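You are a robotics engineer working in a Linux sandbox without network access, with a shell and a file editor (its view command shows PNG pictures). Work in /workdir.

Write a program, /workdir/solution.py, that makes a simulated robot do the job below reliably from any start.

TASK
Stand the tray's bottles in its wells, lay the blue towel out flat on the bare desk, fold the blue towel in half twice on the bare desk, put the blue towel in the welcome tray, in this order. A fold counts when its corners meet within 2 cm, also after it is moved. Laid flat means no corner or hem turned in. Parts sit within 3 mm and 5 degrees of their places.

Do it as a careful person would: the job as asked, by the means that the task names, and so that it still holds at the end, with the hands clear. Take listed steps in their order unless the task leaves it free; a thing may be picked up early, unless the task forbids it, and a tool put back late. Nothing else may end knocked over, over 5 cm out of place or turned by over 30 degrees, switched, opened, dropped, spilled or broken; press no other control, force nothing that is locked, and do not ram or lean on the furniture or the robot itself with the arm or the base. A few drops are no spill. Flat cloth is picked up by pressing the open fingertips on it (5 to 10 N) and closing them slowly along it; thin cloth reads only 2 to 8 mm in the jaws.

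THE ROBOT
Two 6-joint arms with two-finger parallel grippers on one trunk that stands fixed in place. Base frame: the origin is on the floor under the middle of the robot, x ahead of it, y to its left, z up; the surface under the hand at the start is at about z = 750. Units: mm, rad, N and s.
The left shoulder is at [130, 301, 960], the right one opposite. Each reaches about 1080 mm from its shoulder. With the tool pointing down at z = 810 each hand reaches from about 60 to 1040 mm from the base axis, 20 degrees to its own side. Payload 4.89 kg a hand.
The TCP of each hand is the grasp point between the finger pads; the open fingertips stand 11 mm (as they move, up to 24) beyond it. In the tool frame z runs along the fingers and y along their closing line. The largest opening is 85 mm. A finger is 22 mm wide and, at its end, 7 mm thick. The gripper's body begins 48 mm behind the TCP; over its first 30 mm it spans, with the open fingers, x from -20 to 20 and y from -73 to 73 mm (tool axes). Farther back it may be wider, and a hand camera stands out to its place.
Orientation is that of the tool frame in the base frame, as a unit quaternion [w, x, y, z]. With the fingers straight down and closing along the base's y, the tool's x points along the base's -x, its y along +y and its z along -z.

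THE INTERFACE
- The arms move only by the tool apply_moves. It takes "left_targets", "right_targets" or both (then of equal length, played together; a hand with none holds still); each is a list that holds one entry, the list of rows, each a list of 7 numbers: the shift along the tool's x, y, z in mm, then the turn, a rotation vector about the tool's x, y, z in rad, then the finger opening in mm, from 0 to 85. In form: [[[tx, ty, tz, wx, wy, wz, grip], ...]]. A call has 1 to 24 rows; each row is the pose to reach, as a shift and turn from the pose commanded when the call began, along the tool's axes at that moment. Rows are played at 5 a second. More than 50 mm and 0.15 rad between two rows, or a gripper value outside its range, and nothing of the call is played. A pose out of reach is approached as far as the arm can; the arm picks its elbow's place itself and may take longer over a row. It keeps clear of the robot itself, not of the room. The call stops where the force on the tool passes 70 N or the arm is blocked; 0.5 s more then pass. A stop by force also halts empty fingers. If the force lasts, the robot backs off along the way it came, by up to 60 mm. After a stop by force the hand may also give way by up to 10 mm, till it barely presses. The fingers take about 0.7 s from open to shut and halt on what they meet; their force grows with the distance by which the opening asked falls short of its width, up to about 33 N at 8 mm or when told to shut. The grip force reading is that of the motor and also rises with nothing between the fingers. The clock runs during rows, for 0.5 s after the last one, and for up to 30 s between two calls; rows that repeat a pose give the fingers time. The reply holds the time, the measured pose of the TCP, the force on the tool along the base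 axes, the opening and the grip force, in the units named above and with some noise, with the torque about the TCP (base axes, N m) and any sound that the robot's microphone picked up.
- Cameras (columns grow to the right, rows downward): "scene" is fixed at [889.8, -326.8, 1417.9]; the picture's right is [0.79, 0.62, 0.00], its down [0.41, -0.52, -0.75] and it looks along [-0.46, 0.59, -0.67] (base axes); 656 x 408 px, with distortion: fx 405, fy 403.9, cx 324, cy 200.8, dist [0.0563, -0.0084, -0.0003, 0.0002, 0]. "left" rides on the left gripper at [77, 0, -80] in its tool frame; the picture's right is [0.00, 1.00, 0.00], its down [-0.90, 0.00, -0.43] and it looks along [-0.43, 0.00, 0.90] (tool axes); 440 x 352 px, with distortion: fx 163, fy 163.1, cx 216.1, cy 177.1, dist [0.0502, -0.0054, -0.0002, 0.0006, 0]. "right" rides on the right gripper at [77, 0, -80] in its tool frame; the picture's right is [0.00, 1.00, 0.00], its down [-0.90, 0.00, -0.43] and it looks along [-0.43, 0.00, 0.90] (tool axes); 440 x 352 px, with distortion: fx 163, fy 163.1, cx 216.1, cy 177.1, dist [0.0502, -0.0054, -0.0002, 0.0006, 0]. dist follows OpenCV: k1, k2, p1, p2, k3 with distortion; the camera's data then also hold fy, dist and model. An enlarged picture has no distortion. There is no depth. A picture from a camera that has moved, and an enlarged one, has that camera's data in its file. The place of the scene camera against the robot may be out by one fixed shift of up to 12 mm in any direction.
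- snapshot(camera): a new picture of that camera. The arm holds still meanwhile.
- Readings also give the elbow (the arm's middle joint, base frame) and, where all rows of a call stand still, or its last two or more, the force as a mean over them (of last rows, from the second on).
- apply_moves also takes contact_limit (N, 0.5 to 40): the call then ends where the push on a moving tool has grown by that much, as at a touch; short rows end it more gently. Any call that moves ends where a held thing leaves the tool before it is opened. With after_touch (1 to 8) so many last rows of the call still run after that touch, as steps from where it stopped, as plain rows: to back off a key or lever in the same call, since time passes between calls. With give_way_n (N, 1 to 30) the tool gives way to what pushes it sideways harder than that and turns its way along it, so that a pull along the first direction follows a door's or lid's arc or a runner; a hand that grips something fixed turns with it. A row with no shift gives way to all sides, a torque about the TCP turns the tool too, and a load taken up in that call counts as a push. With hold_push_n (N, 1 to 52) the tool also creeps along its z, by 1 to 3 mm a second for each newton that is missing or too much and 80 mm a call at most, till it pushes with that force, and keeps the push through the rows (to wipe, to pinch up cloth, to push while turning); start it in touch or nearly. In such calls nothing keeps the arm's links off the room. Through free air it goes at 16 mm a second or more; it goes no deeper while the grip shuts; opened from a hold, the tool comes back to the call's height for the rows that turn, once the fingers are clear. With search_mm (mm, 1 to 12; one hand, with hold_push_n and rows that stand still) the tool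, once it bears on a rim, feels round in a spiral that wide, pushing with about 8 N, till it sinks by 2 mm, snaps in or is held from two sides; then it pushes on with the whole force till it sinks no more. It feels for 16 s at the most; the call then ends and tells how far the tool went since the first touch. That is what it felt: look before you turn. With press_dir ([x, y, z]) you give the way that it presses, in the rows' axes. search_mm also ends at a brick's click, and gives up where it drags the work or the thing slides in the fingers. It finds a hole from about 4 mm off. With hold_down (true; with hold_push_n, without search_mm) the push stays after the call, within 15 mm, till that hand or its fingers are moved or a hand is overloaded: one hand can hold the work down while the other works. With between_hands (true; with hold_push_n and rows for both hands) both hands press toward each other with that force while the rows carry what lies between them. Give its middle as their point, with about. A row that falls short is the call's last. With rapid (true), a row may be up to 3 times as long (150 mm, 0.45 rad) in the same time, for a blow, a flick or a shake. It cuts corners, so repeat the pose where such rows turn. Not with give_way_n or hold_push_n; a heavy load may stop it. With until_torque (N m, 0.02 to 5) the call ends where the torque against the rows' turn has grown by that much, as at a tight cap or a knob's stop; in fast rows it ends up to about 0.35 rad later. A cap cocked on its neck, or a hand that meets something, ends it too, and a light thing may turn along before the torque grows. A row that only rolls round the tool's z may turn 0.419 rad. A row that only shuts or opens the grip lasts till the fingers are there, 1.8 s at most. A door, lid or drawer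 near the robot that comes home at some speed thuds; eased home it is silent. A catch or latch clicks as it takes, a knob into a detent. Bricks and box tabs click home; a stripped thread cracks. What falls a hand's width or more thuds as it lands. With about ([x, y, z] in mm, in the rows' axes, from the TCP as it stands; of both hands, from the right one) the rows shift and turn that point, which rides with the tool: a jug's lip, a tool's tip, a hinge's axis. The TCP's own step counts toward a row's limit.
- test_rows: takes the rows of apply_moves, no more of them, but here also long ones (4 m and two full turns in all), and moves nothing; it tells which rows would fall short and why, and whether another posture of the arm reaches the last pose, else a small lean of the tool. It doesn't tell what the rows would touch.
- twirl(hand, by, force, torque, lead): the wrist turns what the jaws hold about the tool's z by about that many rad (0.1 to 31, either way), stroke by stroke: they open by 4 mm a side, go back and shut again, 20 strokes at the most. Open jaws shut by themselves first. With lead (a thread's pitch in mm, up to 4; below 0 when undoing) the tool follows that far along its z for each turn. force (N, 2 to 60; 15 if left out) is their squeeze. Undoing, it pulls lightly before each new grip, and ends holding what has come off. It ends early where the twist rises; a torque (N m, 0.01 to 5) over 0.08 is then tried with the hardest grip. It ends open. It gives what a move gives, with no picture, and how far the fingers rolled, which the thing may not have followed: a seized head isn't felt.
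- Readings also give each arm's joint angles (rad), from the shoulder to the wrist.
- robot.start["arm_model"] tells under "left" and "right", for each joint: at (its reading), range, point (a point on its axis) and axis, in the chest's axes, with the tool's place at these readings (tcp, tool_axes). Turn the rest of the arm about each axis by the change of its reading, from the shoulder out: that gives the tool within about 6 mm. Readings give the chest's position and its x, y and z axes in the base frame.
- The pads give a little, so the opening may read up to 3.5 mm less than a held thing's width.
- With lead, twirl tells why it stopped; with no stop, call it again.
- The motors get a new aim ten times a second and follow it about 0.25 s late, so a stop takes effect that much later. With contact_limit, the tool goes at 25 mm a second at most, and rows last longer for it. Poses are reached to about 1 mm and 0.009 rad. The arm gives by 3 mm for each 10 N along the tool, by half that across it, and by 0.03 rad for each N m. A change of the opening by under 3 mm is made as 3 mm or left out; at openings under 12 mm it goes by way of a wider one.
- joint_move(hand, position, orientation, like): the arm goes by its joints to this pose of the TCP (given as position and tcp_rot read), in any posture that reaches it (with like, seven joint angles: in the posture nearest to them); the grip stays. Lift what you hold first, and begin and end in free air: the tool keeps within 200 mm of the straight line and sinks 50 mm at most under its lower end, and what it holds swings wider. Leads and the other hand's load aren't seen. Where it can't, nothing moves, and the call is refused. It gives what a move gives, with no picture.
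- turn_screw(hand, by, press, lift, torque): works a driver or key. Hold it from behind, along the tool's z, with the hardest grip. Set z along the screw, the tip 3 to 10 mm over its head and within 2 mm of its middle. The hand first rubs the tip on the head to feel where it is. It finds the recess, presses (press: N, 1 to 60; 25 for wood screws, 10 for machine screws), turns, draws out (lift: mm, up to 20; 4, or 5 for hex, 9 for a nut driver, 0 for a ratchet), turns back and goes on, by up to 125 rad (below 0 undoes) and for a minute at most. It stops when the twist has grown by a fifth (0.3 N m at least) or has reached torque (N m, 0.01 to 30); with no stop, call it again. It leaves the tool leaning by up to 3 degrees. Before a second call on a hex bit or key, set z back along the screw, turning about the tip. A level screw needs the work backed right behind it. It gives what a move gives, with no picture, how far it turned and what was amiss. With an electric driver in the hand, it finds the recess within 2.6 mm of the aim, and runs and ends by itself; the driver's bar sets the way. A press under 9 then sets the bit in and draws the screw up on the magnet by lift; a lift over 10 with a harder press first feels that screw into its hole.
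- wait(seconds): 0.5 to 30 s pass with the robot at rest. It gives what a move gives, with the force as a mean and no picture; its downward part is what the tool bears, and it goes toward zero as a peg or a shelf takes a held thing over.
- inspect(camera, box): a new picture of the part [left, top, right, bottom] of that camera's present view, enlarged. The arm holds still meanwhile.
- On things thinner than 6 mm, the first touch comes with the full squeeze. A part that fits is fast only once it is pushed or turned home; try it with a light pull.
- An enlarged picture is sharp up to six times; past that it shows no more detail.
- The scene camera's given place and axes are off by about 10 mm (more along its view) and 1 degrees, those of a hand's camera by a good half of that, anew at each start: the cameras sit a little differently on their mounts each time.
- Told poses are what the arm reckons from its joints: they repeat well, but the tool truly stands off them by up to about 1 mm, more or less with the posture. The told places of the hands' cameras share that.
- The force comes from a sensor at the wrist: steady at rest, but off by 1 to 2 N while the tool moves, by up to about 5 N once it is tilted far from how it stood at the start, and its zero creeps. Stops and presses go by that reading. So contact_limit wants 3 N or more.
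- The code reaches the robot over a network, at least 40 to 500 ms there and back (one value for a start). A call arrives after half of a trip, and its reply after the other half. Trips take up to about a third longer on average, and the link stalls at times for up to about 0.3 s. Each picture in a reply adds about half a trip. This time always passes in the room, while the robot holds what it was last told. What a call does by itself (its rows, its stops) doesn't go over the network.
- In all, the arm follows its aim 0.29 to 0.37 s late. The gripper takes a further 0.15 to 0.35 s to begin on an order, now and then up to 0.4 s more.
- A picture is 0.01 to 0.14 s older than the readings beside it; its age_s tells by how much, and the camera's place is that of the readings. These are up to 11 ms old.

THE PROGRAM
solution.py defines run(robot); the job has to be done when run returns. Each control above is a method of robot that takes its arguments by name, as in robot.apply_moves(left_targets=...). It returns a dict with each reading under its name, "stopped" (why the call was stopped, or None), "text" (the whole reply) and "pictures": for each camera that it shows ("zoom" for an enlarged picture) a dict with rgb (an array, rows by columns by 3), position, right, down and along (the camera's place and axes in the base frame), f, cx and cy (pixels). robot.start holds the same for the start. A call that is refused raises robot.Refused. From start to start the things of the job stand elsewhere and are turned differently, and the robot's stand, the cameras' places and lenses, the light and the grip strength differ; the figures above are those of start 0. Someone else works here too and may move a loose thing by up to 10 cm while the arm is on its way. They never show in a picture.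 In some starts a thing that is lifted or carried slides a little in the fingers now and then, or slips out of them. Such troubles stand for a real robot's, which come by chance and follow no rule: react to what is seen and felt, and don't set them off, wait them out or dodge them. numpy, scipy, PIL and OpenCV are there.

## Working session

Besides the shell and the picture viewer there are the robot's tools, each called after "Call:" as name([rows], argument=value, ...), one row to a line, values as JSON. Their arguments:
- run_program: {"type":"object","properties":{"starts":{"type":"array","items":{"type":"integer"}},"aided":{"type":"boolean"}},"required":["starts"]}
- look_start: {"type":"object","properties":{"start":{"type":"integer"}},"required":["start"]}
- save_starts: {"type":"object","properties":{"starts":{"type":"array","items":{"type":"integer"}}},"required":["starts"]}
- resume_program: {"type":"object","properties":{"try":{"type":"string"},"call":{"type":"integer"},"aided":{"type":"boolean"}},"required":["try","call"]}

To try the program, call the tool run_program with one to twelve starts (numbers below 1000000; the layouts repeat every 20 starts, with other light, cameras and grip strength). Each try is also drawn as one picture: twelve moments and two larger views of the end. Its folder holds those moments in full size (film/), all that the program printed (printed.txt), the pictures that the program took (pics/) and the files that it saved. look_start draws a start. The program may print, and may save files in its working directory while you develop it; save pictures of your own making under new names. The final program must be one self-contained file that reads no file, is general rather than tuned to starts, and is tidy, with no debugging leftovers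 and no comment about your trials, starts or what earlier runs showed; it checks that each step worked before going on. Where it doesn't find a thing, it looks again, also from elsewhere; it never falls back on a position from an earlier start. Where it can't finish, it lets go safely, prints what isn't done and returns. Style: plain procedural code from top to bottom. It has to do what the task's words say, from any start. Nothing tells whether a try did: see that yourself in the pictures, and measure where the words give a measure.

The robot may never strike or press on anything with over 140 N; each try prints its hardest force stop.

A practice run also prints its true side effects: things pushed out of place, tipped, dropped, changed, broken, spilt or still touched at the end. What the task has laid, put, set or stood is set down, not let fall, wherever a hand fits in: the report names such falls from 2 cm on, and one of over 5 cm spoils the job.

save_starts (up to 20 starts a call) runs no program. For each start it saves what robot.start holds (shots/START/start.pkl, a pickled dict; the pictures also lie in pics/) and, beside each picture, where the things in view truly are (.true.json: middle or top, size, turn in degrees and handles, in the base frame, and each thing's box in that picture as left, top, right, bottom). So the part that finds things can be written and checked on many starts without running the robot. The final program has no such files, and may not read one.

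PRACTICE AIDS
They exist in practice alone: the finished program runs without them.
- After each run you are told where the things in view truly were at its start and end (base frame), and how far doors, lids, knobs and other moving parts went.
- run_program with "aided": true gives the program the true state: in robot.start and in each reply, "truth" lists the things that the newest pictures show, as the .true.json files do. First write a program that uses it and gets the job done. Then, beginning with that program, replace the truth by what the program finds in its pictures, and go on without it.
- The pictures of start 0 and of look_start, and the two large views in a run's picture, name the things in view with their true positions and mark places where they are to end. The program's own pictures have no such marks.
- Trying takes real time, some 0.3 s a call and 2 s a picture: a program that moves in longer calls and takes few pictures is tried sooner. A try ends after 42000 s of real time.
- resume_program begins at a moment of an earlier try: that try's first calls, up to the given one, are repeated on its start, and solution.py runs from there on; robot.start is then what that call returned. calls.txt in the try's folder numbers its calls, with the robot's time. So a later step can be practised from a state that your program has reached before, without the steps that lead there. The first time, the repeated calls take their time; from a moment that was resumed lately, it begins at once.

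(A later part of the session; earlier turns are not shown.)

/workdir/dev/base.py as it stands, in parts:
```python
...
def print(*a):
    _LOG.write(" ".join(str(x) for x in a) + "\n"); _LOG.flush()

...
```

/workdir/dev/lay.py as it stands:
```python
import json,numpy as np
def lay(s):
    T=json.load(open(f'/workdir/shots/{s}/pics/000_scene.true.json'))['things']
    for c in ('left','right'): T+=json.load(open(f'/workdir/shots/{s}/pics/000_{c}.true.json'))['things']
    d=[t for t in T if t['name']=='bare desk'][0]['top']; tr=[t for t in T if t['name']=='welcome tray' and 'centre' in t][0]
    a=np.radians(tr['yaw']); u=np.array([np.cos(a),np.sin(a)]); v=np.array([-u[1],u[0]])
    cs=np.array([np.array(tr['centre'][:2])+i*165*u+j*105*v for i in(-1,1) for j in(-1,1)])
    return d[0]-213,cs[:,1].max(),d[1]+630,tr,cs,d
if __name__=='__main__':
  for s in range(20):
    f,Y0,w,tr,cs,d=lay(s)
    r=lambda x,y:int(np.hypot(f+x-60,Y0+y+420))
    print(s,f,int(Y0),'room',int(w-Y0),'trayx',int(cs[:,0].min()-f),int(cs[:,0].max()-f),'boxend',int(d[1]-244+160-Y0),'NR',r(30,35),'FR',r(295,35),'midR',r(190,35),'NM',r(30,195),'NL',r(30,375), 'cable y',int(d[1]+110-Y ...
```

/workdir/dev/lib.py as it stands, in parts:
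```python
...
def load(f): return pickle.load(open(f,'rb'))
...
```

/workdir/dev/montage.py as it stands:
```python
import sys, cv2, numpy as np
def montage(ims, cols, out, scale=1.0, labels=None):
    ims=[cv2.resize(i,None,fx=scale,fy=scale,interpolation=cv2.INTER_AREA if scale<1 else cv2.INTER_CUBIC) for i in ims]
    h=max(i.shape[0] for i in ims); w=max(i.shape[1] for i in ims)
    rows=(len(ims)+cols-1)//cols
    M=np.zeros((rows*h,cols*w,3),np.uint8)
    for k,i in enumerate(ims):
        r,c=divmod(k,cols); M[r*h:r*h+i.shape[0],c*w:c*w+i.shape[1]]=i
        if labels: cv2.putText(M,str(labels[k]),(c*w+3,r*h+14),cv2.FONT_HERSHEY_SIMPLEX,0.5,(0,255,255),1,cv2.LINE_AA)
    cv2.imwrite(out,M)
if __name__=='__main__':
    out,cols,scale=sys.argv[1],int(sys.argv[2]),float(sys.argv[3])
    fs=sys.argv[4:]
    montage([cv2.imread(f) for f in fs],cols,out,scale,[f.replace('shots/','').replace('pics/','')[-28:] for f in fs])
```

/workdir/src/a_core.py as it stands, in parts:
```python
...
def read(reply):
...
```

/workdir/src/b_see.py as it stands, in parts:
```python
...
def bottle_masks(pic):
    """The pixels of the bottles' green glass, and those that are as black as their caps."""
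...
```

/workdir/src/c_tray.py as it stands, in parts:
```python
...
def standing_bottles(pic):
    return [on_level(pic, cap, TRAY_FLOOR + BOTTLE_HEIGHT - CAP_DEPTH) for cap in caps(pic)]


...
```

```bash
cd /workdir; cat src/e_cloth.py src/f_flat.py
```

```text
# ---------------------------------------------------------------- seeing the towel

def on_desk(depth, side):
    """The point so far behind the desk's front edge and so far to the left of the tray."""
    return np.array([world["front"] + depth, world["tray_end"] + side])


def area(outline):
    return cv2.contourArea(outline.astype(np.float32), True)


def towel_outline(pic, z):
    """The outline of the largest blue patch, anticlockwise on the level z with a point every 2 mm, or None."""
    r, _, b = channels(pic)
    near = cv2.dilate(towel_mask(pic), np.ones((5, 5)))
    blueness = cv2.resize(np.where(near, (b - r) / (b + r + 10), -0.2), None, fx=3, fy=3)
    contours = cv2.findContours((blueness > 0.03).astype(np.uint8), cv2.RETR_EXTERNAL, cv2.CHAIN_APPROX_NONE)[0]
    largest = max(contours, key=cv2.contourArea, default=None)
    if largest is None or len(largest) < 200:
        return None
    points = gaussian_filter1d(on_level(pic, (largest[:, 0] - 1) / 3, z), 2, axis=0, mode="wrap")
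    points = points if area(points) > 0 else points[::-1]
    way = np.r_[0, np.cumsum(norm(np.diff(points, axis=0)))]
    return np.stack([np.interp(np.arange(0, way[-1], 2.0), way, c) for c in points.T], -1)


def survey(middle=None, z=DESK + 4):
    """The outline of the whole towel, seen from above."""
    middle = on_desk(190, 220) if middle is None else middle
    for attempt in range(8):
        h = "left" if middle[1] > world["tray"]["low"][1] else "right"
        make_way(h)
        travel({h: [rise(h, 880), (at(middle + [40, 0], min(1070 + 30 * attempt, 1150)), down(0, 0.15), 85)]}, rest=1)
        pic = picture(h, [85, 20, 355, 236])
        outline = towel_outline(pic, z)
        log("survey", None if outline is None else round(area(outline) / 1000), towel_truth())  # dev
        if outline is not None and in_view(pic, at(outline, z), 3).all():
            world["outline"] = outline
            return outline
        middle = on_desk(190, (-100, 400, -450)[attempt % 3]) if outline is None else np.clip(outline.mean(0), on_desk(40, -550), on_desk(300, 400))
    raise Trouble("the towel was not found")


def still_there(h):
    """Whether this hand's camera shows no wood inside the outline that was last seen."""
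    pic = picture(h, [60, 100, 380, 351])
    outline = world["outline"]
    inward = across(np.roll(outline, -5, 0) - np.roll(outline, 5, 0)) / 20
    inside = at(outline + 12 * inward, DESK + 4)
    inside = inside[(norm(outline - hand[h]["p"][:2]) < 170) & in_view(pic, inside)]
    r, _, b = channels(pic)
    log("still", sample(pic, (r > 1.4 * b + 6).astype(float), inside).sum().round())  # dev
    return sample(pic, (r > 1.4 * b + 6).astype(float), inside).sum() < 15


def straight_fit(points):
    """A point on the line through these points, its direction, and how far they stray from it."""
    middle = points.mean(0)
    way = np.linalg.svd(points - middle, full_matrices=False)[2][0]
    return middle, way * np.sign(way @ (points[-1] - points[0])), np.abs((points - middle) @ across(way)).max()


def tip_at(outline, i):
    """The outline's tip at this index; a square, crisp one is likely to be one of the towel's own corners."""
    a, way_in, stray_in = straight_fit(outline[np.arange(i - 22, i - 2) % len(outline)])
    b, way_out, stray_out = straight_fit(outline[np.arange(i + 3, i + 23) % len(outline)])
    tip = {"index": i, "point": outline[i], "square": False}
    if abs(way_in @ way_out) < 0.17 and max(stray_in, stray_out) < 1.5:
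        meet = a + way_in * ((b - a) @ across(way_out)) / (way_in @ across(way_out))
        if norm(outline - meet).min() < 4:
            tip.update(point=meet, square=True)
    return tip


def tips(outline):
    before, after = outline - np.roll(outline, 8, 0), np.roll(outline, -8, 0) - outline
    bend = wrap(heading(after.T) - heading(before.T))
    return [tip_at(outline, i) for i in np.flatnonzero((bend > 0.7) & (bend == maximum_filter1d(bend, 17, mode="wrap")))]


def inward_at(outline, point):
    """The direction from this point of the outline into the cloth."""
    around = point + np.array(list(product(range(-40, 41, 4), repeat=2)))
    contour = outline.astype(np.float32)
    return unit(np.mean([p for p in around if norm(p - point) < 42 and cv2.pointPolygonTest(contour, tuple(p), False) > 0], 0) - point)


def as_rectangle(outline):
    """The outline's four outermost tips, anticlockwise with a long side first, and the lengths of the sides."""
    box = cv2.boxPoints(cv2.minAreaRect(outline.astype(np.float32)))
    u, v = sorted((box[1] - box[0], box[2] - box[1]), key=norm, reverse=True)
    u = unit(u)
    corners = np.array([tip_at(outline, np.argmax(outline @ (a * u + b * across(u))))["point"] for a, b in ((-1, -1), (1, -1), (1, 1), (-1, 1))])
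    return corners, norm(np.roll(corners, -1, 0) - corners)


def on_bare_desk(outline):
    tray = np.abs((outline - world["tray"]["middle"]) @ tray_axes()) - TRAY_HALF
    depths = outline[:, 0] - world["front"]
    return tray.max(1).min() > 2 and depths.min() > 12 and depths.max() < DESK_DEPTH - 12


def lies_flat(outline):
    """Whether the towel shows its full size and has no corner missing."""
    corners, sides = as_rectangle(outline)
    beyond = max(-cv2.pointPolygonTest(corners.astype(np.float32), tuple(point), True) for point in outline)
    log("flat?", sides.round(), round(beyond), round(area(outline) / TOWEL_LONG / TOWEL_SHORT, 3))  # dev
    return np.abs(sides - [TOWEL_LONG, TOWEL_SHORT] * 2).max() < 15 and beyond < 20 and area(outline) > 0.96 * TOWEL_LONG * TOWEL_SHORT


# ---------------------------------------------------------------- handling the towel

HOLD_YAW = {"left": np.pi / 2, "right": -np.pi / 2}  # the jaws close along x and the cameras face each other


def room_for_fingers(point, R, width):
    """Whether both fingertips come down on the desk or on the floor of the tray's compartment."""
    ends = point + np.array(list(product((-11, 11), (-width / 2 - 7, width / 2 + 7)))) @ R[:2, :2].T
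    off_tray = (np.abs((ends - world["tray"]["middle"]) @ tray_axes()) > TRAY_HALF + 3).any(1)
    in_compartment = (np.abs((ends - compartment()) @ tray_axes()) < COMPARTMENT_HALF - 3).all()
    return in_compartment or off_tray.all() and np.all(np.abs(ends[:, 0] - world["front"] - DESK_DEPTH / 2) < DESK_DEPTH / 2 + 4)


def pinch_poses(h, point, yaw, width, freedom=0.0):
    """The (cost, position, orientation) of each way to put both fingertips on this point, about this yaw, best first."""
    poses = []
    for twist in np.arange(-int(freedom / 0.26), int(freedom / 0.26) + 1) * 0.26:
        if abs(yaw + twist) > {"left": 2.9, "right": 2.0}[h] or not room_for_fingers(point, down(yaw + twist), width):
            continue
        for lean in np.arange(-12, 13) * 0.07:
            R = down(yaw + twist, lean, yaw + twist)
            p = at(point, DESK + 11 * abs(np.sin(lean))) - tip_length(width) * R[:, 2]
            if fits(h, p, R) and reaches(h, p + 75 * UP, R):
                poses.append((abs(twist) + abs(lean), p, R))
    return sorted(poses, key=lambda pose: pose[0])


def hands_apart(left, right):
    gaps = norm(hand_balls(*left)[:, None] - hand_balls(*right)) - HAND_BALLS[:, 3] - HAND_BALLS[:, 3:]
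    return gaps.min() > 25


def pair_poses(a, b, width, freedom=0.0):
    """Poses for both hands that pinch these two points across the line between them, or None."""
    right, left = (a, b) if (b - a) @ toward(1.15) > 0 else (b, a)
    yaw = heading(left - right)
    if abs(yaw - 1.6) > 0.75:
        return None
    rights, lefts = pinch_poses("right", right, yaw - np.pi, width, freedom), pinch_poses("left", left, yaw, width, freedom)
    for r, l in sorted(product(rights[:30], lefts[:30]), key=lambda pair: pair[0][0] + pair[1][0]):
        if hands_apart(l[1:], r[1:]):
            return {"left": l[1:], "right": r[1:]}
    return None


def hover(poses, width):
    """Brings the hands over their poses, and makes sure that the towel has not been moved meanwhile."""
    travel({h: [rise(h, 900), (p + 75 * UP, R, width)] for h, (p, R) in poses.items()}, rest=1)
    if not still_there(next(iter(poses))):
        raise Trouble("the towel is no longer where it was")


def pinch(poses, width, thickness=1.2):
    """Presses the open fingertips on the cloth and shuts them along it, wider if they catch less than this thickness."""
    hover(poses, width)
    travel({h: [(p + 25 * UP, None, None)] for h, (p, R) in poses.items()})
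    for h, (p, R) in poses.items():
        for opening in (width, width + 14):
            touch_down(h, p[2] - 10)
            rows = [(hand[h]["p"], R, grip) for grip in (opening, opening, *np.linspace(opening - 4, 0, 8), 0)]
            play({h: rows}, hold_push_n=7, press_dir=(-R[2]).tolist())
            move(h, hand[h]["p"] + 6 * UP)
            log("pinch", hands())  # dev
            if hand[h]["opening"] > thickness:
                break
            move(h, grip=width + 14, rest=3)
            move(h, p + 25 * UP + at(7 * unit(world["outline"].mean(0) - p[:2] + 1e-6), 0) * (thickness < 3))
        else:
            raise Trouble("the jaws did not catch the towel")


def fingertips(h):
    return hand[h]["p"] + tip_length(0) * hand[h]["R"][:, 2]


def hold_pose(h, tip, yaw=None):
    """How a hand holds the towel with its fingertips at this point: upright, or leaning outward as far as its reach asks."""
    outward = unit(tip[:2] - ARM_BASE[h])
    for lean in np.arange(0.15 * (h == "right"), 1.3, 0.05):
        R = down(HOLD_YAW[h] if yaw is None else yaw, lean, heading(outward))
        p = tip - tip_length(0) * R[:, 2]
        if reaches(h, p + at(6 * outward, 0), R):
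            break
    return p, R, None


def deepest(limit, side, z):
    """How far behind the desk's front edge, up to this limit, the right hand can hold the towel."""
    depths = np.arange(limit, limit - 60, -5)
    return next((depth for depth in depths if fits("right", *hold_pose("right", at(on_desk(depth, side), z))[:2])), depths[-1])


def check_held(hands):
    if any(hand[h]["opening"] < 1.2 for h in hands):
        raise Trouble("the towel slipped out of the jaws")


def carry(paths, yaw=None, speed=120, rest=0):
    """Takes the held towel through these points."""
    travel({h: [hold_pose(h, p, yaw) for p in path] for h, path in paths.items()}, speed=speed, rest=rest)
    check_held(paths)


def lift(hands, z):
    travel({h: [rise(h, z)] for h in hands}, speed=130)
    check_held(hands)


def lay_down(ends, way, hang, drag=60, yaw=None, floor=DESK):
    """Brushes the hanging towel's foot over the floor and lowers the rest onto it, till the fingertips are at these ends."""
    paths = {h: np.linspace(at(end - (hang + drag) * way, floor + hang + 12), at(end, floor + 18), 5) for h, end in ends.items()}
    carry({h: [path[0] + 15 * UP, path[0]] for h, path in paths.items()}, yaw, rest=3)
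    carry({h: path[1:] for h, path in paths.items()}, yaw)


def let_go(hands, width, way):
    travel({h: [(None, None, width)] for h in hands}, rest=3)
    travel({h: [(hand[h]["p"] + at(15 * way, 45), None, None)] for h in hands}, speed=80)


def put_towel_down():
    """Lowers the towel onto the desk if a hand has lifted it, and frees both hands."""
    holding = [h for h in HANDS if hand[h]["grip"] == 0 and hand[h]["opening"] > 1.2 and hand[h]["p"][2] > 800]
    if holding:
        ends = {h: np.clip(fingertips(h)[:2], on_desk(220, 50 if len(holding) > 1 or h == "right" else 200), on_desk(220, 450)) for h in holding}
        route({h: [rise(h, 1000 if h == "right" else 1100), hold_pose(h, at(end, 1000)), hold_pose(h, at(end, 780))] for h, end in ends.items()}, speed=120)
    route({h: [(None, None, 50)] for h in HANDS}, rest=3)
    route({h: [rise(h, 930)] for h in HANDS}, speed=120)


# ---------------------------------------------------------------- laying the towel flat

def edge_from(outline, tip, step, squares):
    """The far end of the fairly straight stretch of the outline that starts at this tip, and whether it is a square tip."""
    indices = (tip["index"] + step * np.arange(min(240, len(outline) // 2))) % len(outline)
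    run, farthest = outline[indices] - outline[indices[0]], tip["point"]
    for k in np.flatnonzero((norm(run) > 195) & (norm(run) < TOWEL_LONG + 15)):
        inward = step * run[:k] @ across(unit(run[k]))
        if indices[k] in squares and norm(run[k]) > 220 and inward.min() > -40 and inward.max() < 70:
            return squares[indices[k]], True
        if np.abs(inward).max() < 0.06 * norm(run[k]):
            farthest = outline[indices[k]]
    return farthest, False


def hem_hold(worth, a, b, whole):
    """A hold by the ends of the stretch of hem that runs anticlockwise from a to b."""
    along = unit(b - a)
    points = np.maximum([a + 15 * along, b - 15 * along] + 24 * across(along), [world["front"] + 25, -np.inf])
    return {"worth": worth - 0.35 * ((a + b)[0] - 2 * world["front"]), "tips": (a, b), "points": points, "width": 36, "whole": whole}


def tip_hold(outline, a, b):
    """A hold by any two tips of the outline."""
    points = a + 26 * inward_at(outline, a), b + 26 * inward_at(outline, b)
    return {"worth": norm(a - b) - 0.7 * ((a + b)[0] - 2 * world["front"]), "tips": (a, b), "points": points, "width": 42, "whole": False}


def holds(outline):
    """The most promising ways to hold the towel: by a whole long hem, a part of one, another hem, or tips far apart."""
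    all_tips, shown = tips(outline), area(outline) / TOWEL_LONG / TOWEL_SHORT
    squares = {tip["index"]: tip["point"] for tip in all_tips if tip["square"] and shown > 0.36}
    found = [tip_hold(outline, a, b) for a, b in combinations([tip["point"] for tip in all_tips], 2) if 200 < norm(a - b) < 460]
    for tip in (tip for tip in all_tips if tip["index"] in squares):
        edges = {step: edge_from(outline, tip, step, squares) for step in (1, -1)}
        for step, (end, whole) in edges.items():
            length, other = norm(end - tip["point"]), norm(edges[-step][0] - tip["point"])
            is_long = length > TOWEL_SHORT + 20 or not whole and edges[-step][1] and abs(other - TOWEL_SHORT) < 20
            is_short = whole or other > TOWEL_SHORT + 20
            if length > 0 and not (whole and step < 0):
                worth = length + (500 + 100 * whole if is_long else 150 if is_short else 300)
                found.append(hem_hold(worth, *(tip["point"], end)[::step], whole and length > TOWEL_LONG - 25))
    corners, sides = as_rectangle(outline)
    found += [hem_hold(950, corners[i], corners[i + 1], True) for i in (0, 2) if shown > 0.8 and abs(sides[i] - TOWEL_LONG) < 25]
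    found = [hold for hold in found if max(tip[0] for tip in hold["tips"]) > world["front"] + 8]
    found = sorted(found, key=lambda hold: -hold["worth"])[:7]
    for hold in found:
        hold["poses"] = pair_poses(*hold["points"], hold["width"], 1.3)
        if not hold["poses"]:
            hold["worth"] -= max(0.3 * hold["worth"], 60) * (1 + (not right_hand_gets(min(hold["points"], key=lambda p: p @ toward(1.15)))))
    return sorted(found, key=lambda hold: -hold["worth"])


def right_hand_gets(point):
    return point[1] < world["tray_end"] + 130 and bool(pinch_poses("right", point, -1.3, 42, 0.8))


def hang_taut():
    """Lifts the pinched towel clear of the desk and draws it taut between the hands."""
    lift(HANDS, 900)
    right, left = fingertips("right")[:2], fingertips("left")[:2]
    span, angle = norm(left - right), heading(left - right)
    base = on_desk(90, 42)
    paths = {h: [] for h in HANDS}
    for part in (1 / 3, 2 / 3, 1):
        paths["right"].append(at(right + part * (base - right), 876 + 190 * part))
        paths["left"].append(paths["right"][-1] + at(span * toward(angle + part * (np.pi / 2 - angle)), 0))
    carry(paths, speed=150, rest=2)
    room = min(base[1] + 430, world["wall"] - 90) - hand["left"]["p"][1]
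    if abs(span + 30 - TOWEL_LONG) > 6 and route({"left": [(hand["left"]["p"] + [0, room, 0], None, None)]}, speed=20, contact_limit=3):
        move("left", hand["left"]["p"] - [0, 4, 0], rest=2)
    log("taut", round(span), hands(), towel_truth())  # dev
    check_held(HANDS)


def draw_over_edge():
    """Lowers the hanging towel before the desk's edge and draws it onto the desk, which brings its free corners to the front."""
    sides = {h: fingertips(h)[1] - world["tray_end"] for h in HANDS}
    last = deepest(285, sides["right"], 770)
    for stage in (((-33, 1066), (-33, 810)), ((last - 75, 800), (last, 770))):
        carry({h: [at(on_desk(depth, sides[h]), z) for depth, z in stage] for h in HANDS})
    let_go(HANDS, 40, toward(0))


def lay_toward_robot():
    """Lays the towel down that hangs from a long hem, that hem nearest."""
    sides = {h: fingertips(h)[1] - world["tray_end"] for h in HANDS}
    hang, last = TOWEL_SHORT - 40, 62
    drag = deepest(380, sides["right"], DESK + hang + 20) - last - hang
    lay_down({h: on_desk(last, sides[h]) for h in HANDS}, toward(np.pi), hang, drag)
    let_go(HANDS, 75, np.zeros(2))


def pinch_near(outline, point):
    """Pinches the towel's border with the left hand, as near to this point as the hand gets."""
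    for tip in sorted(outline[::4], key=lambda p: norm(p - point)):
        inward = inward_at(outline, tip)
        poses = pinch_poses("left", tip + 28 * inward, wrap(heading(inward) - np.pi / 2 - 0.5, np.pi) + 0.5, 44, 0.8)
        if poses:
            return pinch({"left": poses[0][1:]}, 44)
    raise Trouble("the towel lies out of reach")


def bring_within_reach(outline, hold):
    """Drags one tip of this hold to where its hand can pinch it; gives where both tips should be then."""
    (right, right_point), (left, _) = sorted(zip(hold["tips"], hold["points"]), key=lambda pair: pair[1] @ toward(1.15))
    if right_hand_gets(right_point):
        moved, kept, end = left, right, np.maximum(right_point + [0, min(0.9 * norm(left - right), 330)], on_desk(110, 0))
    else:
        moved, kept, end = right, left, on_desk(140, 55)
    log("drag", rel([moved, end]))  # dev
    pinch_near(outline, moved)
    start = fingertips("left")[:2]
    travel({"left": [(at(start, 835), None, None), (at(end, 835), None, None), (at(end, 795), None, None)]}, speed=100)
    let_go(["left"], 60, unit(end - start))
    return kept, end + 25 * unit(end - kept)


def hold_near(outline, places):
    """The hold by the tips of the outline that are nearest to these two places."""
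    points = [(tip["point"], 0) for tip in tips(outline)] + [(point, 45) for point in outline[::4]]
    hold = tip_hold(outline, *(min(points, key=lambda p: norm(p[0] - place) + p[1])[0] for place in places))
    return dict(hold, poses=pair_poses(*hold["points"], hold["width"], 1.3))


def draw_out(outline):
    """Hangs the towel from its farthest tip and lays it down in a line along the desk."""
    log("draw out")  # dev
    pinch_near(outline, outline[np.argmax(norm(outline - outline.mean(0)))])
    lift(["left"], 1000)
    carry({"left": [at(fingertips("left"), 1200), at(on_desk(150, 70), 1200)]}, 0, rest=3)
    carry({"left": [at(on_desk(150, 70), 1110), at(on_desk(150, 220), 1010), at(on_desk(150, 430), 775)]}, 0)
    let_go(["left"], 50, toward(np.pi / 2))


def lay_out_flat():
    """Spreads the towel again and again till it lies flat, its long sides along the desk; gives the first fold's poses."""
    best, stalls, drags, failures = 0, 0, 0, 0
    for _ in range(24):
        outline = survey()
        if lies_flat(outline) and on_bare_desk(outline):
            poses = midline_poses(outline)
            if poses:
                return poses
        if drags in (1, 2):
            choices = [hold_near(outline, places)]
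        else:
            stalls = 0 if area(outline) > 1.03 * best else stalls + 1
            best = max(best, area(outline))
            choices = holds(outline)[max(stalls - 3, 0) + failures // 2:]
            choices = [hold for hold in choices if hold["poses"] or not drags]
        try:
            if not choices or stalls > 5:
                best, drags = 0, 0
                draw_out(outline)
            elif choices[0]["poses"]:
                log("spread", choices[0]["whole"], round(choices[0]["worth"]), rel(choices[0]["points"]), "stalls", stalls)  # dev
                pinch(choices[0]["poses"], choices[0]["width"])
                hang_taut()
                if choices[0]["whole"] and stalls % 3 != 2:
                    lay_toward_robot()
                else:
                    draw_over_edge()
                drags = 0
            else:
                places = bring_within_reach(outline, choices[0])
                drags += 1
            failures = 0
        except Trouble as trouble:
            log("trouble", trouble, hands())  # dev
            put_towel_down()
            best, drags, failures = 0, 0, failures + 1
    raise Trouble("the towel does not lie flat")
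```

```bash
cd /workdir; cat src/g_fold.py dev/r_g.py dev/r_all.py dev/hooks.py dev/r_common.py dev/mk.sh dev/x.sh dev/lastn.sh dev/lg.sh
```

```text
# ---------------------------------------------------------------- folding, and into the tray

def midline_poses(outline):
    """Poses that pinch the flat towel at the middles of its short sides, or None."""
    corners = as_rectangle(outline)[0]
    a, b = (corners[0] + corners[3]) / 2, (corners[1] + corners[2]) / 2
    along = unit(b - a)
    return pair_poses(a + 18 * along + [CREEP, 0], b - 18 * along + [CREEP, 0], 36) if abs(along[1]) > 0.9 else None


def fold_frame(outline, way):
    """The middle of the folded towel, its long axis that points about this way, and its length."""
    corners = as_rectangle(outline)[0]
    along = unit(corners[1] + corners[2] - corners[0] - corners[3])
    axes = np.c_[along, across(along)] * np.sign(along @ way)
    local = (outline - corners.mean(0)) @ axes
    ends, sides = local[np.abs(local[:, 1]) < 30, 0], local[np.abs(local[:, 0]) < 30, 1]
    return corners.mean(0) + axes @ [ends.max() + ends.min(), sides.max() + sides.min()] / 2, axes[:, 0], np.ptp(ends)


def first_fold(poses):
    """Lifts the towel by its midline, so that its halves hang together, and lays them down to one side."""
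    pinch(poses, 36)
    span = norm(fingertips("left")[:2] - fingertips("right")[:2])
    lift(HANDS, DESK + 170)
    end = on_desk(75, 45)
    lay_down({"right": end, "left": end + [0, span]}, toward(np.pi), 133)
    let_go(HANDS, 36, toward(np.pi))
    outline = survey(on_desk(140, 225), DESK + 7)
    fold_report("FOLD1", outline, toward(np.pi / 2))  # dev
    return outline


def trail(tip, way, end, axis):
    """The (point, way) steps that draw a folded towel from tip to end, so that it swings in behind and lies along the axis."""
    steps, drag = [], tip - 120 * way
    while (end - tip) @ axis > 8 and len(steps) < 70:
        aim = end - max((end - drag) @ axis - 220, 0) * axis
        tip = tip + 16 * toward(heading(way) + np.clip(3 * wrap(heading(aim - drag) - heading(way)), -1.3, 1.3))
        way = unit(tip - drag)
        drag = tip - 120 * way
        steps.append((tip, way))
    return steps


def slanted(h, tip, way, lean):
    """The pose with the shut fingertips at this point and the hand leaning ahead along the way, its jaws closing along it."""
    R = down(heading(way) + SIDE[h] * np.pi / 2, lean, heading(-way))
    return tip - tip_length(0) * R[:, 2], R


def draw(h, steps, lean):
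    """Draws the held fold through (point, way) steps, the hand leaning ahead this much, or as far as there is room."""
    leans = [next((less for less in np.arange(lean, -0.7, -0.05) if fits(h, *slanted(h, *step, less))), None) for step in steps]
    if None in leans:
        raise Trouble("there is no room for the hand on the towel's way")
    leans = [min(other + 0.08 * abs(i - j) for j, other in enumerate(leans)) for i in range(len(leans))]
    log("leans", np.round(leans[::3], 2).tolist())  # dev
    travel({h: [(*slanted(h, *step, lean), None) for step, lean in zip(steps, leans)]}, speed=120)
    check_held([h])


def hem_corners(outline):
    """The right and the left corner on the far side of the once folded towel, where its hems lie."""
    corners = as_rectangle(outline)[0]
    return corners[:2] if corners[1, 1] > corners[0, 1] else corners[2:]


def sweep_shut(p, R, width, side):
    """Rows that shut the left hand's jaws while the finger on this side stays where it is."""
    openings = np.r_[width, np.linspace(width, 0, 13), 0, 0]
    return [(p + side * (width - max(opening, 7)) / 2 * R[:, 1], R, opening) for opening in openings]


def second_fold(outline):
    """Pinches both layers at the right end, and lays that end on the left one; gives the corner where the hems meet, and the way."""
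    first, last = hem_corners(outline)
    way = unit(last - first)
    start, end = first + 56 * way + 58 * across(way), last - 62 * way + 58 * across(way)
    R = down(heading(way) - np.pi / 2, 0.12, heading(way))
    p = at(start, DESK + 10) - tip_length(62) * R[:, 2] - 31 * R[:, 1]
    hover({"left": (p, R)}, 62)
    move("left", p + 15 * UP)
    touch_down("left", p[2] - 10)
    play({"left": sweep_shut(hand["left"]["p"], R, 62, 1)}, hold_push_n=7, press_dir=(-R[2]).tolist())
    log("pinch", hands())  # dev
    lean = next((lean for lean in (0.3, 0.2, 0.1) if fits("left", *slanted("left", at(end + 10 * way, DESK + 27), -way, -lean))), 0)
    arc = [slanted("left", at(start + part * (end - start), DESK + z), -way, -lean * part) + (None,)
           for part, z in ((0.08, 50), (0.25, 105), (0.5, 140), (0.8, 84), (1, 27))]
    travel({"left": arc}, speed=100, rest=1)
    log("hold", hands())  # dev
    move("left", grip=40, rest=3)
    move("left", *slanted("left", at(end + 65 * way, DESK + 27), -way, 0.25 - lean), speed=60)
    outline = survey(end - 40 * way, DESK + 12)  # dev
    fold_report("FOLD2", outline, -way)  # dev
    return last, way


def draw_top_layer(corner, way, lag):
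    """Draws the top layer up to the corner: it runs round the outside of the fold, and so lags behind the others."""
    R = down(heading(way) - np.pi / 2)
    p = at(corner - (lag + 10) * way + 40 * across(way), DESK + P.get("zfix", 17.5) + tip_length(40))
    travel({"left": [rise("left", 860), (p + 70 * UP, R, 40), (p + 20 * UP, None, None)]})
    move("left", p, speed=40)
    play({"left": [(p + (tip_length(opening) - tip_length(40)) * UP, R, opening) for p, R, opening in sweep_shut(p, R, 40, -1)]})
    log("top layer", hands(), D["last"]["left_force"])  # dev
    p = hand["left"]["p"]
    travel({"left": [(p + at(shift * way, z), None, None) for shift, z in ((0, 25), (lag, 25), (lag, 4))]}, speed=60)
    move("left", grip=40, rest=3)
    move("left", hand["left"]["p"] + at(20 * way, 15), speed=80)


def take_by_fold(h, fold, way):
    """Slides one finger of the slanted hand under the last fold, and grips it."""
    for lean in (0.87, 0.77, 0.67):
        R = slanted(h, np.zeros(3), way, lean)[1]
        lower_tip = tip_length(44) * R[:, 2] - 29 * R[:, 1] * np.sign(R[2, 1])
        start = at(fold + 24 * way, DESK + 1.5) - lower_tip
        if fits(h, start + 75 * UP, R) and fits(h, start + 8 * UP, R):
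            break
    else:
        raise Trouble("the folded towel lies out of reach")
    hover({h: (start, R)}, 44)
    move(h, start + 15 * UP)
    touch_down(h, start[2] - 6)
    move(h, hand[h]["p"] + 2 * UP)
    move(h, hand[h]["p"] - at(30 * way, 0), speed=40)
    move(h, grip=0, rest=2)
    log("fold gripped", hands(), towel_truth())  # dev
    check_held([h])


def put_in_tray(outline, way):
    """Draws the towel by its fold over the tray's rim; it stays flat, so its layers keep their places."""
    inward = -world["tray"]["axis"]
    h = "left" if inward[1] < 0 else "right"
    middle, way, length = fold_frame(outline, way)
    take_by_fold(h, middle + length / 2 * way, way)
    end = compartment() + 72 * inward
    steps = trail(fingertips(h)[:2], way, end, inward)[:-1] + [(end, inward)]
    steps = [(at(tip, DESK + np.interp((end - tip) @ inward, [0, 30, 290, 330], [41, 55, 55, 28])), way) for tip, way in steps]
    draw(h, steps, 0.87)
    move(h, grip=28, rest=3)
    move(h, hand[h]["p"] - 60 * hand[h]["R"][:, 2], speed=80)
    travel({h: [rise(h, 950)]})
    outline = survey(compartment(), TRAY_FLOOR + 12)
    fold_report("TRAY", outline, inward)  # dev
    log("in tray", ((as_rectangle(outline)[0] - compartment()) @ tray_axes()).round().tolist())  # dev

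def run(robot):
    auto_setup(robot, STRIPS)
    globals().update({k: v for k, v in P.items() if k.isupper()})
    pic = picture("left", [85, 20, 355, 236])
    outline = world["outline"] = towel_outline(pic, DESK + 7)
    if area(outline) > 90000:
        outline = first_fold(midline_poses(towel_outline(pic, DESK + 4)))
    corner, way = second_fold(outline)
    def views():
        look_at("left", at(corner - 20 * way + 20 * across(way), DESK + 12), 170, 60)
    views()
    draw_top_layer(corner, way, P.get("lag", 21))
    outline = survey(corner - 100 * way + 75 * across(way), DESK + 12)
    fold_report("FIXED", outline, -way)
    views()
    if P.get("pat"):
        travel({"left": [(at(corner - 15 * way + 22 * across(way), 830), down(), 0)]})
        touch_down("left", 770, 12)
        outline = survey(corner - 100 * way + 75 * across(way), DESK + 12)
        fold_report("PATTED", outline, -way)
    if P.get("tray"):
        put_in_tray(outline, -way)
        scene_at("tray", at(compartment(), 770), 45)

def run(robot):
    world["robot"] = robot
    read(robot.start)
    for h in HANDS:
        hand[h]["grip"] = 85
    try:
        park("left")
        find_tray(calibrate())
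        park("right")
        find_desk()
        park("left")
        stand_bottles()
        log("=== flat", D["n"] - 1)
        poses = lay_out_flat()
        log("=== fold1", D["n"] - 1)
        outline = first_fold(poses)
        outline, way = second_fold(outline)
        put_in_tray(outline, way)
        print("ok")
    except Trouble as trouble:
        print("trouble", trouble)
        log("trouble", trouble, hands())
    log("end")


import pickle, time
D = {"n": 0, "log": open("log.txt", "w"), "t": 0}

def log(*a):
    D["log"].write(f"{D['t']:.0f} " + " ".join(str(x) for x in a) + "\n"); D["log"].flush()

def rel(P):
    P = np.array(P, float)
    P[..., 0] -= world.get("front", 0); P[..., 1] -= world.get("tray_end", 0)
    return str(P.round().astype(int).tolist()).replace(" ", "")

def dev_read(reply):
    D["n"] += 1
    D["t"] = reply.get("t", D["t"])
    if reply.get("truth"):
        D["truth"] = reply["truth"]
    if reply.get("stopped") and "changed by as much" not in reply["stopped"]:
        log("STOP", reply["stopped"][:150], hands())
    D["last"] = reply

def hands():
    return " ".join(f"{h[0]}{rel(hand[h]['p'])}o={hand[h]['opening']}" for h in HANDS)

def dev_keep(h, pic):
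    pickle.dump((pic, D.get("truth"), {h: dict(hand[h]) for h in HANDS}, {k: v for k, v in world.items() if k != "robot"}), open(f"{D['n'] - 1:03d}_{h[0]}.pkl", "wb"))

def truth(name):
    return [t for t in D.get("truth", []) if t["name"] == name]

def towel_truth():
    t = truth("blue towel")
    if not t: return ""
    c = np.array(t[0]['own_corners'])
    d = norm(c[:, None] - c)
    extra = f" SPREAD {d.max():.0f}" if d.max() < 80 else f" PAIRS {np.sort(d, 1)[:, 1].max():.0f}" if np.sort(d, 1)[:, 1].max() < 50 else ""
    return f"open {t[0]['lies_open']} top {t[0]['top_z']:.0f} {rel(c)}{extra}"

def tray_truth(wells, bottles):
    T = [t for t in truth("welcome tray") if "centre" in t]
    out = ""
    if T:
        a = np.radians(T[0]["yaw"]); c = np.array(T[0]["centre"][:2]) + 132 * toward(a)
        out += f"wellerr {(wells.mean(0) - c).round(1)}"
        W = [c + k * 63 * across(toward(a)) for k in (-1, 0, 1)]
        for t in truth("mouthwash bottle"):
            p = np.array(t["centre"][:2])
            e = min([b - p for b in bottles], key=norm).round() if bottles else None
            out += f" | z{t['centre'][2]:.0f} t{t['tilt']} w{min(norm(w - p) for w in W):.0f}"
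    return out

def held_truth():
    T = truth("mouthwash bottle")
    if not T: return ""
    b = min(T, key=lambda t: norm(np.array(t["centre"][:2]) - hand["right"]["p"][:2]))
    return f"held {(np.array(b['centre']) - hand['right']['p']).round()} tilt {b['tilt']}"

def fold_report(tag, outline, way):
    middle, along, length = fold_frame(outline, way)
    local = (outline - middle) @ np.c_[along, across(along)]
    widths = [round(np.ptp(local[np.abs(local[:, 0] - s * (length / 2 - 25)) < 10, 1])) for s in (-1, 0, 1)]
    extra = ""
    if truth("blue towel"):
        c = np.array(truth("blue towel")[0]["own_corners"]); c = c[np.argsort(c[:, 2])]
        l = (c[:, :2] - middle) @ np.c_[along, across(along)]
        if tag == "FOLD1":
            ends = [l[l[:, 0] * s > 0] for s in (-1, 1)]
            extra = "top-bottom " + " ".join(str((e[-1] - e[0]).round().astype(int).tolist()) for e in ends if len(e))
        else:
            d = l - l.mean(0)
            extra = f"along {d[:, 0].round().astype(int).tolist()} across {d[:, 1].round().astype(int).tolist()} XY {norm(l[:, None] - l).max():.0f} 3D {norm(c[:, None] - c).max():.0f}"
        extra += f" z {(c[:, 2] - 750).astype(int).tolist()}"
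    log(tag, f"call {D['n'] - 1} len {length:.0f} widths {widths} sides {as_rectangle(outline)[1].round().astype(int).tolist()} area {area(outline) / TOWEL_LONG / TOWEL_SHORT:.3f}", extra)

def setup(robot, pkl):
    world["robot"] = robot
    read(robot.start)
    pic, tr, hd, w = pickle.load(open(pkl, "rb"))
    world.update(w)
    for h in HANDS:
        hand[h]["grip"] = 85 if hand[h]["opening"] > 20 else 0
        hand[h]["fix"] = hd[h]["fix"]

def true_corners():
    return np.array(truth("blue towel")[0]["own_corners"])

def scene(tag, box=(300, 60, 600, 300)):
    pic = read(world["robot"].inspect(camera="scene", box=list(box)))["pictures"]["zoom"]
    dev_keep("s", pic); log(tag, hands(), towel_truth())

def stack_report(tag, way):
    """corners along way / across it, relative to their mean"""
    c = true_corners(); d = c - c.mean(0)
    xy = norm(c[:, None, :2] - c[:, :2]).max()
    log(tag, "along", (d[:, :2] @ way).round().astype(int).tolist(), "across", (d[:, :2] @ across(way)).round().astype(int).tolist(),
        "z", (c[:, 2] - 750).astype(int).tolist(), f"XY {xy:.0f} 3D {norm(c[:, None] - c).max():.0f}")

def strip_frame(outline):
    corners = as_rectangle(outline)[0]
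    a, b = (corners[0] + corners[3]) / 2, (corners[1] + corners[2]) / 2
    along = unit(b - a) * np.sign((b - a)[1])
    waist = outline[np.abs((outline - (a + b) / 2) @ along) < 30] @ across(along)
    middle = (a + b) / 2
    middle = middle + across(along) * ((waist.max() + waist.min()) / 2 - middle @ across(along))
    return middle, along

def auto_setup(robot, pkls):
    p = np.array(robot.start["left_position"]); q = np.array(robot.start["right_position"])
    def d(f):
        hd = pickle.load(open(f, "rb"))[2]
        return norm(hd["left"]["p"] - p) + norm(hd["right"]["p"] - q)
    f = min(pkls, key=d)
    setup(robot, f)
    log("state", f, round(d(f), 1))
    return f

def low_view(target, head, h="left", dist=230, lean=0.75, half=80):
    """camera looks at target along heading `head`, from low down"""
    for lean in np.arange(lean, 0, -0.1):
        R = down(wrap(head + 0.0), lean, head)
        view = unit([-0.43, 0, 0.9])
        p = target - R @ (CAMERA + dist * view)
        if fits(h, p, R) and p[2] > 815:
            travel({h: [rise(h, 900), (at(p, max(p[2], 900)), R, 85), (p, None, None)]}, rest=1)
            picture(h, [216 - half, 177 - 0.6 * half, 216 + half, 177 + 0.6 * half])
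            travel({h: [rise(h, 920)]})
            return
    log("no low view", head)

STRIPS = ["/workdir/runs/035_start11/143_l.pkl", "/workdir/runs/035_start6/176_l.pkl", "/workdir/runs/035_start18/304_l.pkl", "/workdir/runs/035_start11/126_l.pkl", "/workdir/runs/035_start6/159_l.pkl"]

def scene_at(tag, target, half=45):
    pic = D.setdefault("scenepic", None) or read(world["robot"].snapshot(camera="scene"))["pictures"]["scene"]
    D["scenepic"] = pic
    u, v = project(pic, target)
    u, v = np.clip(u, half * 1.25, 655 - half * 1.25), np.clip(v, half, 407 - half)
    scene(tag, [float(u - half * 1.25), float(v - half), float(u + half * 1.25), float(v + half)])

#!/bin/bash
cd /workdir; cat "$@" > solution.py; python3 -m py_compile solution.py && echo built
#!/bin/bash
# dev/x.sh runner state "params"
cd /workdir
case $2 in
 11) PK=/workdir/runs/019_start11/140_l.pkl;;
 6) PK=/workdir/runs/019_start6/213_l.pkl;;
 *) PK=/workdir/$2;;
esac
echo -e "\nP = dict(pkl='$PK', $3)" > /tmp/p.py
dev/mk.sh src/*.py dev/hooks.py dev/r_common.py /tmp/p.py dev/$1.py
#!/bin/bash
# dev/lastn.sh nruns npics
cd /workdir; F=""
for R in $(ls -d runs/* | tail -${1:-1}); do echo "## $R"; grep -v " still \| survey " $R/log.txt | cut -c1-${3:-260}; F="$F $(ls $R/*_s.pkl 2>/dev/null) $(ls $R/*_[lr].pkl | tail -${2:-3})"; done
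python3 dev/mp.py view/a.png ${4:-4} ${5:-0.7} $F
#!/bin/bash
# dev/lg.sh run [from-marker]
cd /workdir; for d in runs/$1_*; do echo "## $d"; sed -n "/${2:-=== flat}/,\$p" $d/log.txt | grep -v " still \| pinch " | cut -c1-${3:-170}; done
```

```bash
cd /workdir; cat dev/lib.py dev/mp.py; python3 dev/mp.py view/a.png 3 0.8 runs/035_start18/{090,099,108,127,136,172}_r.pkl; sed -n 1,60p runs/035_start18/log.txt | cut -c1-200
```

```text
import os,sys,glob,pickle,numpy as np,cv2
sys.path.insert(0,'/workdir/dev')
os.chdir('/tmp')
exec(''.join(open(f).read() for f in sorted(glob.glob('/workdir/src/*.py'))+['/workdir/dev/hooks.py']))
os.chdir('/workdir')
from lay import lay
np.set_printoptions(precision=1,suppress=True,linewidth=200)
def load(f): return pickle.load(open(f,'rb'))
def set_layout(s):
    f,Y0,w,tr,cs,d=lay(s)
    u = toward(np.radians(tr["yaw"])); v = across(u) * np.sign(across(u)[0])
    note_tray(np.array([tr["centre"][:2] + 132 * u + k * 63 * v for k in (-1, 0, 1)]), -u)
    world.update(front=d[0] - 225, wall=d[1] + 642)
import sys,pickle,cv2,glob
sys.path.insert(0,'/workdir/dev')
from montage import montage
out,cols,scale=sys.argv[1],int(sys.argv[2]),float(sys.argv[3])
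ims=[];lab=[]
for f in sys.argv[4:]:
    if f.endswith('.pkl'):
        pic=pickle.load(open(f,'rb'))[0]; im=pic['rgb'][...,::-1].copy()
        if pic['down'][2]>0.3: im=im[::-1,::-1].copy()
    else: im=cv2.imread(f)
    ims.append(im); lab.append(f.split('start')[-1].replace('pics/','')[:-4])
montage(ims,cols,out,scale,lab)
46 calibrate 10 [-1.0, 1.0, 0.8, -2.6, -1.3, -4.8, 0.6, 1.9, -0.7, -2.9, -0.3, -1.3, -0.0] 1.3
65 tray [156,-39] loose [[142,-204],[177,-129],[191,-274]] empty 3 wellerr [-1.2 -2.3] | z798 t0 w238 | z798 t0 w167 | z798 t0 w94
77 grip l[76,456,1080]o=85.0 r[177,-129,799]o=29.7
80 well seen [array([0.5, 0.8])] l[76,457,1080]o=85.0 r[223,-91,853]o=29.7
80 held 43.0 held [-1. -1. -0.] tilt 0
88 seat l[76,456,1080]o=85.0 r[221,-34,802]o=29.7 held [-2. -1. -1.] tilt 0
97 tray [156,-42] loose [[141,-206],[191,-276]] empty 2 wellerr [-0.5 -1.8] | z798 t0 w238 | z798 t0 w168 | z798 t0 w1
108 grip l[76,454,1080]o=85.0 r[141,-205,799]o=30.1
110 well seen [array([-0.6,  1. ])] l[76,454,1080]o=85.0 r[160,-98,853]o=29.7
110 held 69.0 held [ -1.  -0. -30.] tilt 0
130 tray [156,-41] loose [[161,-150],[191,-276]] empty 2 wellerr [-0.8 -1.5] | z798 t0 w238 | z798 t0 w111 | z798 t0 w1
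141 grip l[77,456,1080]o=85.0 r[162,-150,799]o=29.7
143 well seen [array([-0.1,  0.6])] l[77,456,1080]o=85.0 r[160,-97,853]o=29.7
143 held 41.0 held [-0. -1. -0.] tilt 0
152 seat l[76,456,1080]o=85.0 r[156,-40,802]o=29.7 held [-1.  0. -1.] tilt 0
160 tray [155,-40] loose [[191,-277]] empty 1 wellerr [-0.9 -0.3] | z798 t0 w237 | z798 t0 w1 | z798 t0 w1
165 trouble the bottle is no longer where it was
172 tray [155,-41] loose [[191,-277]] empty 1 wellerr [-0.9 -0.3] | z798 t0 w237 | z798 t0 w1 | z798 t0 w1
177 trouble the bottle is no longer where it was
184 tray [155,-41] loose [[191,-277]] empty 1 wellerr [-1.  -0.2] | z798 t0 w237 | z798 t0 w1 | z798 t0 w1
195 grip l[77,455,1080]o=85.0 r[191,-275,799]o=30.1
199 well seen [array([-1.9,  0.8])] l[77,455,1080]o=85.0 r[97,-103,855]o=22.4
199 held 28.0 held [  9. -10. -55.] tilt 18
219 tray [155,-41] loose [[178,-188]] empty 1 wellerr [-1.6 -0.5] | z798 t0 w149 | z798 t0 w1 | z798 t0 w1
224 trouble the bottle is no longer where it was
231 tray [154,-40] loose [[178,-188]] empty 1 wellerr [-1.2 -0.2] | z798 t0 w149 | z798 t0 w1 | z798 t0 w1
236 trouble the bottle is no longer where it was
243 tray [155,-40] loose [[178,-188]] empty 1 wellerr [-1.  -0.5] | z798 t0 w149 | z798 t0 w1 | z798 t0 w1
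247 trouble the bottle is no longer where it was
254 tray [155,-41] loose [[178,-188]] empty 1 wellerr [-1.5 -0.2] | z798 t0 w149 | z798 t0 w1 | z798 t0 w1
258 trouble the bottle is no longer where it was
265 tray [155,-41] loose [[178,-189]] empty 1 wellerr [-1.2 -0.2] | z798 t0 w149 | z798 t0 w1 | z798 t0 w1
270 trouble the bottle is no longer where it was
277 tray [155,-41] loose [[178,-188]] empty 1 wellerr [-1.2 -0.5] | z798 t0 w149 | z798 t0 w1 | z798 t0 w1
288 grip l[78,454,1080]o=85.0 r[178,-187,799]o=29.7
290 well seen [array([-1.4,  1.3])] l[78,455,1080]o=85.0 r[97,-102,853]o=29.7
290 held 42.0 held [-1. -1. -0.] tilt 1
299 seat l[78,454,1080]o=85.0 r[92,-44,802]o=29.7 held [-0. -1. -1.] tilt 1
308 tray [155,-40] loose  empty 0 wellerr [-1.8  0.3] | z798 t0 w2 | z798 t0 w1 | z798 t0 w1
308 === flat 185
314 survey 33 open 0.28 top 821 [[195,259,753],[263,147,753],[198,96,754],[83,295,753]]
314 flat? [224. 105. 223. 117.] 46 0.28
314 spread False 59 [[196,124],[101,308]] stalls 0
320 still 0.0
334 pinch l[99,313,784]o=6.6 r[197,125,798]o=42.3
342 pinch l[99,313,784]o=6.6 r[197,125,795]o=6.6
358 taut 206 l[90,370,1090]o=6.3 r[88,40,1090]o=5.9 open 0.16 top 1086 [[101,264,828],[91,29,975],[78,36,1052],[80,377,1055]]
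379 survey 66 open 0.55 top 800 [[60,268,753],[222,0,754],[253,43,775],[267,382,779]]
379 flat? [315. 123. 347. 278.] 16 0.559
379 spread False 719 [[90,268],[262,24]] stalls 0
384 still 0.0
394 pinch l[89,267,781]o=3.8 r[262,24,798]o=35.7
406 pinch l[90,268,782]o=3.8 r[261,25,784]o=6.6
417 taut 297 l[90,394,1090]o=3.8 r[89,39,1089]o=6.3 open 0.13 top 1084 [[85,409,1049],[69,42,1038],[23,54,852],[103,392,811]]
439 survey 97 open 0.82 top 785 [[268,407,763],[258,21,778],[82,-8,768],[40,384,756]]
439 flat? [399. 228. 384. 263.] 11 0.827
439 spread True 738 [[282,42],[276,396]] stalls 0
445 still 0.0
454 pinch l[276,396,782]o=7.7 r[282,41,798]o=36.4
465 pinch l[276,396,783]o=7.3 r[282,42,783]o=7.7
```

View /workdir/view/a.png

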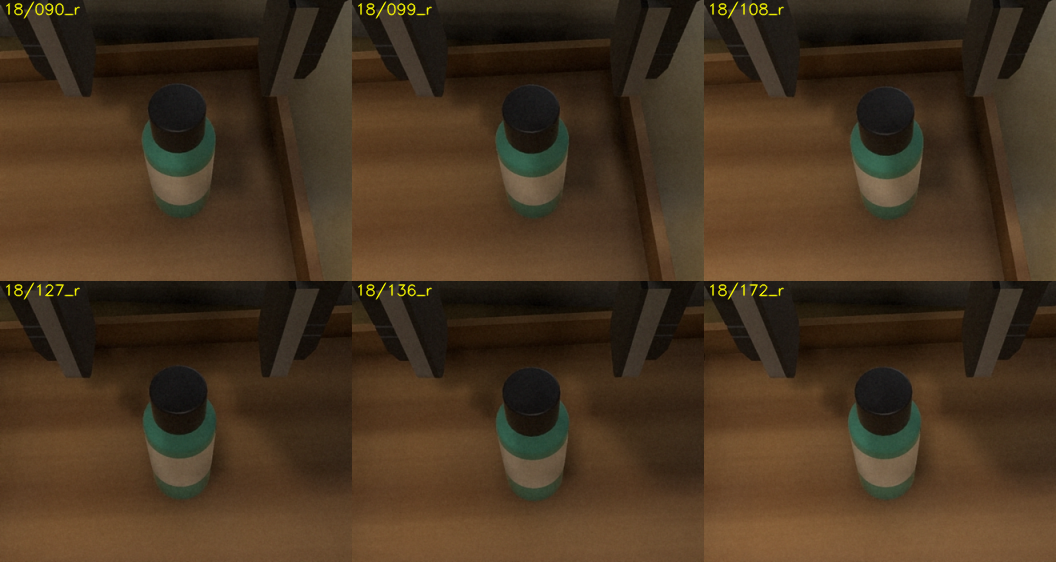

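```bash
cd /workdir; cat > /tmp/t.py <<'E'
exec(open('/workdir/dev/lib.py').read())
from montage import montage
ims=[];lab=[]
for f in ['035_start18/090','035_start18/108','035_start18/127','035_start18/172','035_start1/102','035_start1/104','035_start1/106','035_start1/108']:
    pic,tr,hd,w=load(f'runs/{f}_r.pkl')
    g,b=bottle_masks(pic)
    print(f,hd['right']['p'],standing_bottles(pic),pic['rgb'].shape)
    im=pic['rgb'][...,::-1].copy(); im2=im.copy(); im2[g]=(0,255,0); im2[b]=(0,0,255)
    ims+= [im,im2]; lab+=[f,'']
montage(ims,4,'view/a.png',0.8,lab)
E
python3 /tmp/t.py
```

```text
035_start18/090 [ 583.1 -110.4  879.1] [] (351, 440, 3)
035_start18/108 [ 583.6 -108.9  880.5] [array([ 586.8, -109.6])] (351, 440, 3)
035_start18/127 [570.7 -22.  879.8] [] (351, 440, 3)
035_start18/172 [570.7 -21.6 881. ] [array([574.5, -21.8])] (351, 440, 3)
035_start1/102 [ 591.    30.4 1120.6] [array([485.4,  77.8]), array([551. ,  73.6]), array([547.7, 195.4])] (351, 440, 3)
035_start1/104 [ 544.7  185.5 1081.3] [array([487.5,  76.8]), array([551.1,  73.1])] (351, 440, 3)
035_start1/106 [ 589.8   29.6 1121.6] [array([485.5,  77.9]), array([550.5,  74.2]), array([547.5, 194.9])] (351, 440, 3)
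035_start1/108 [ 544.3  166.3 1112.2] [array([487. ,  77.3]), array([550.4,  72.9])] (351, 440, 3)
```

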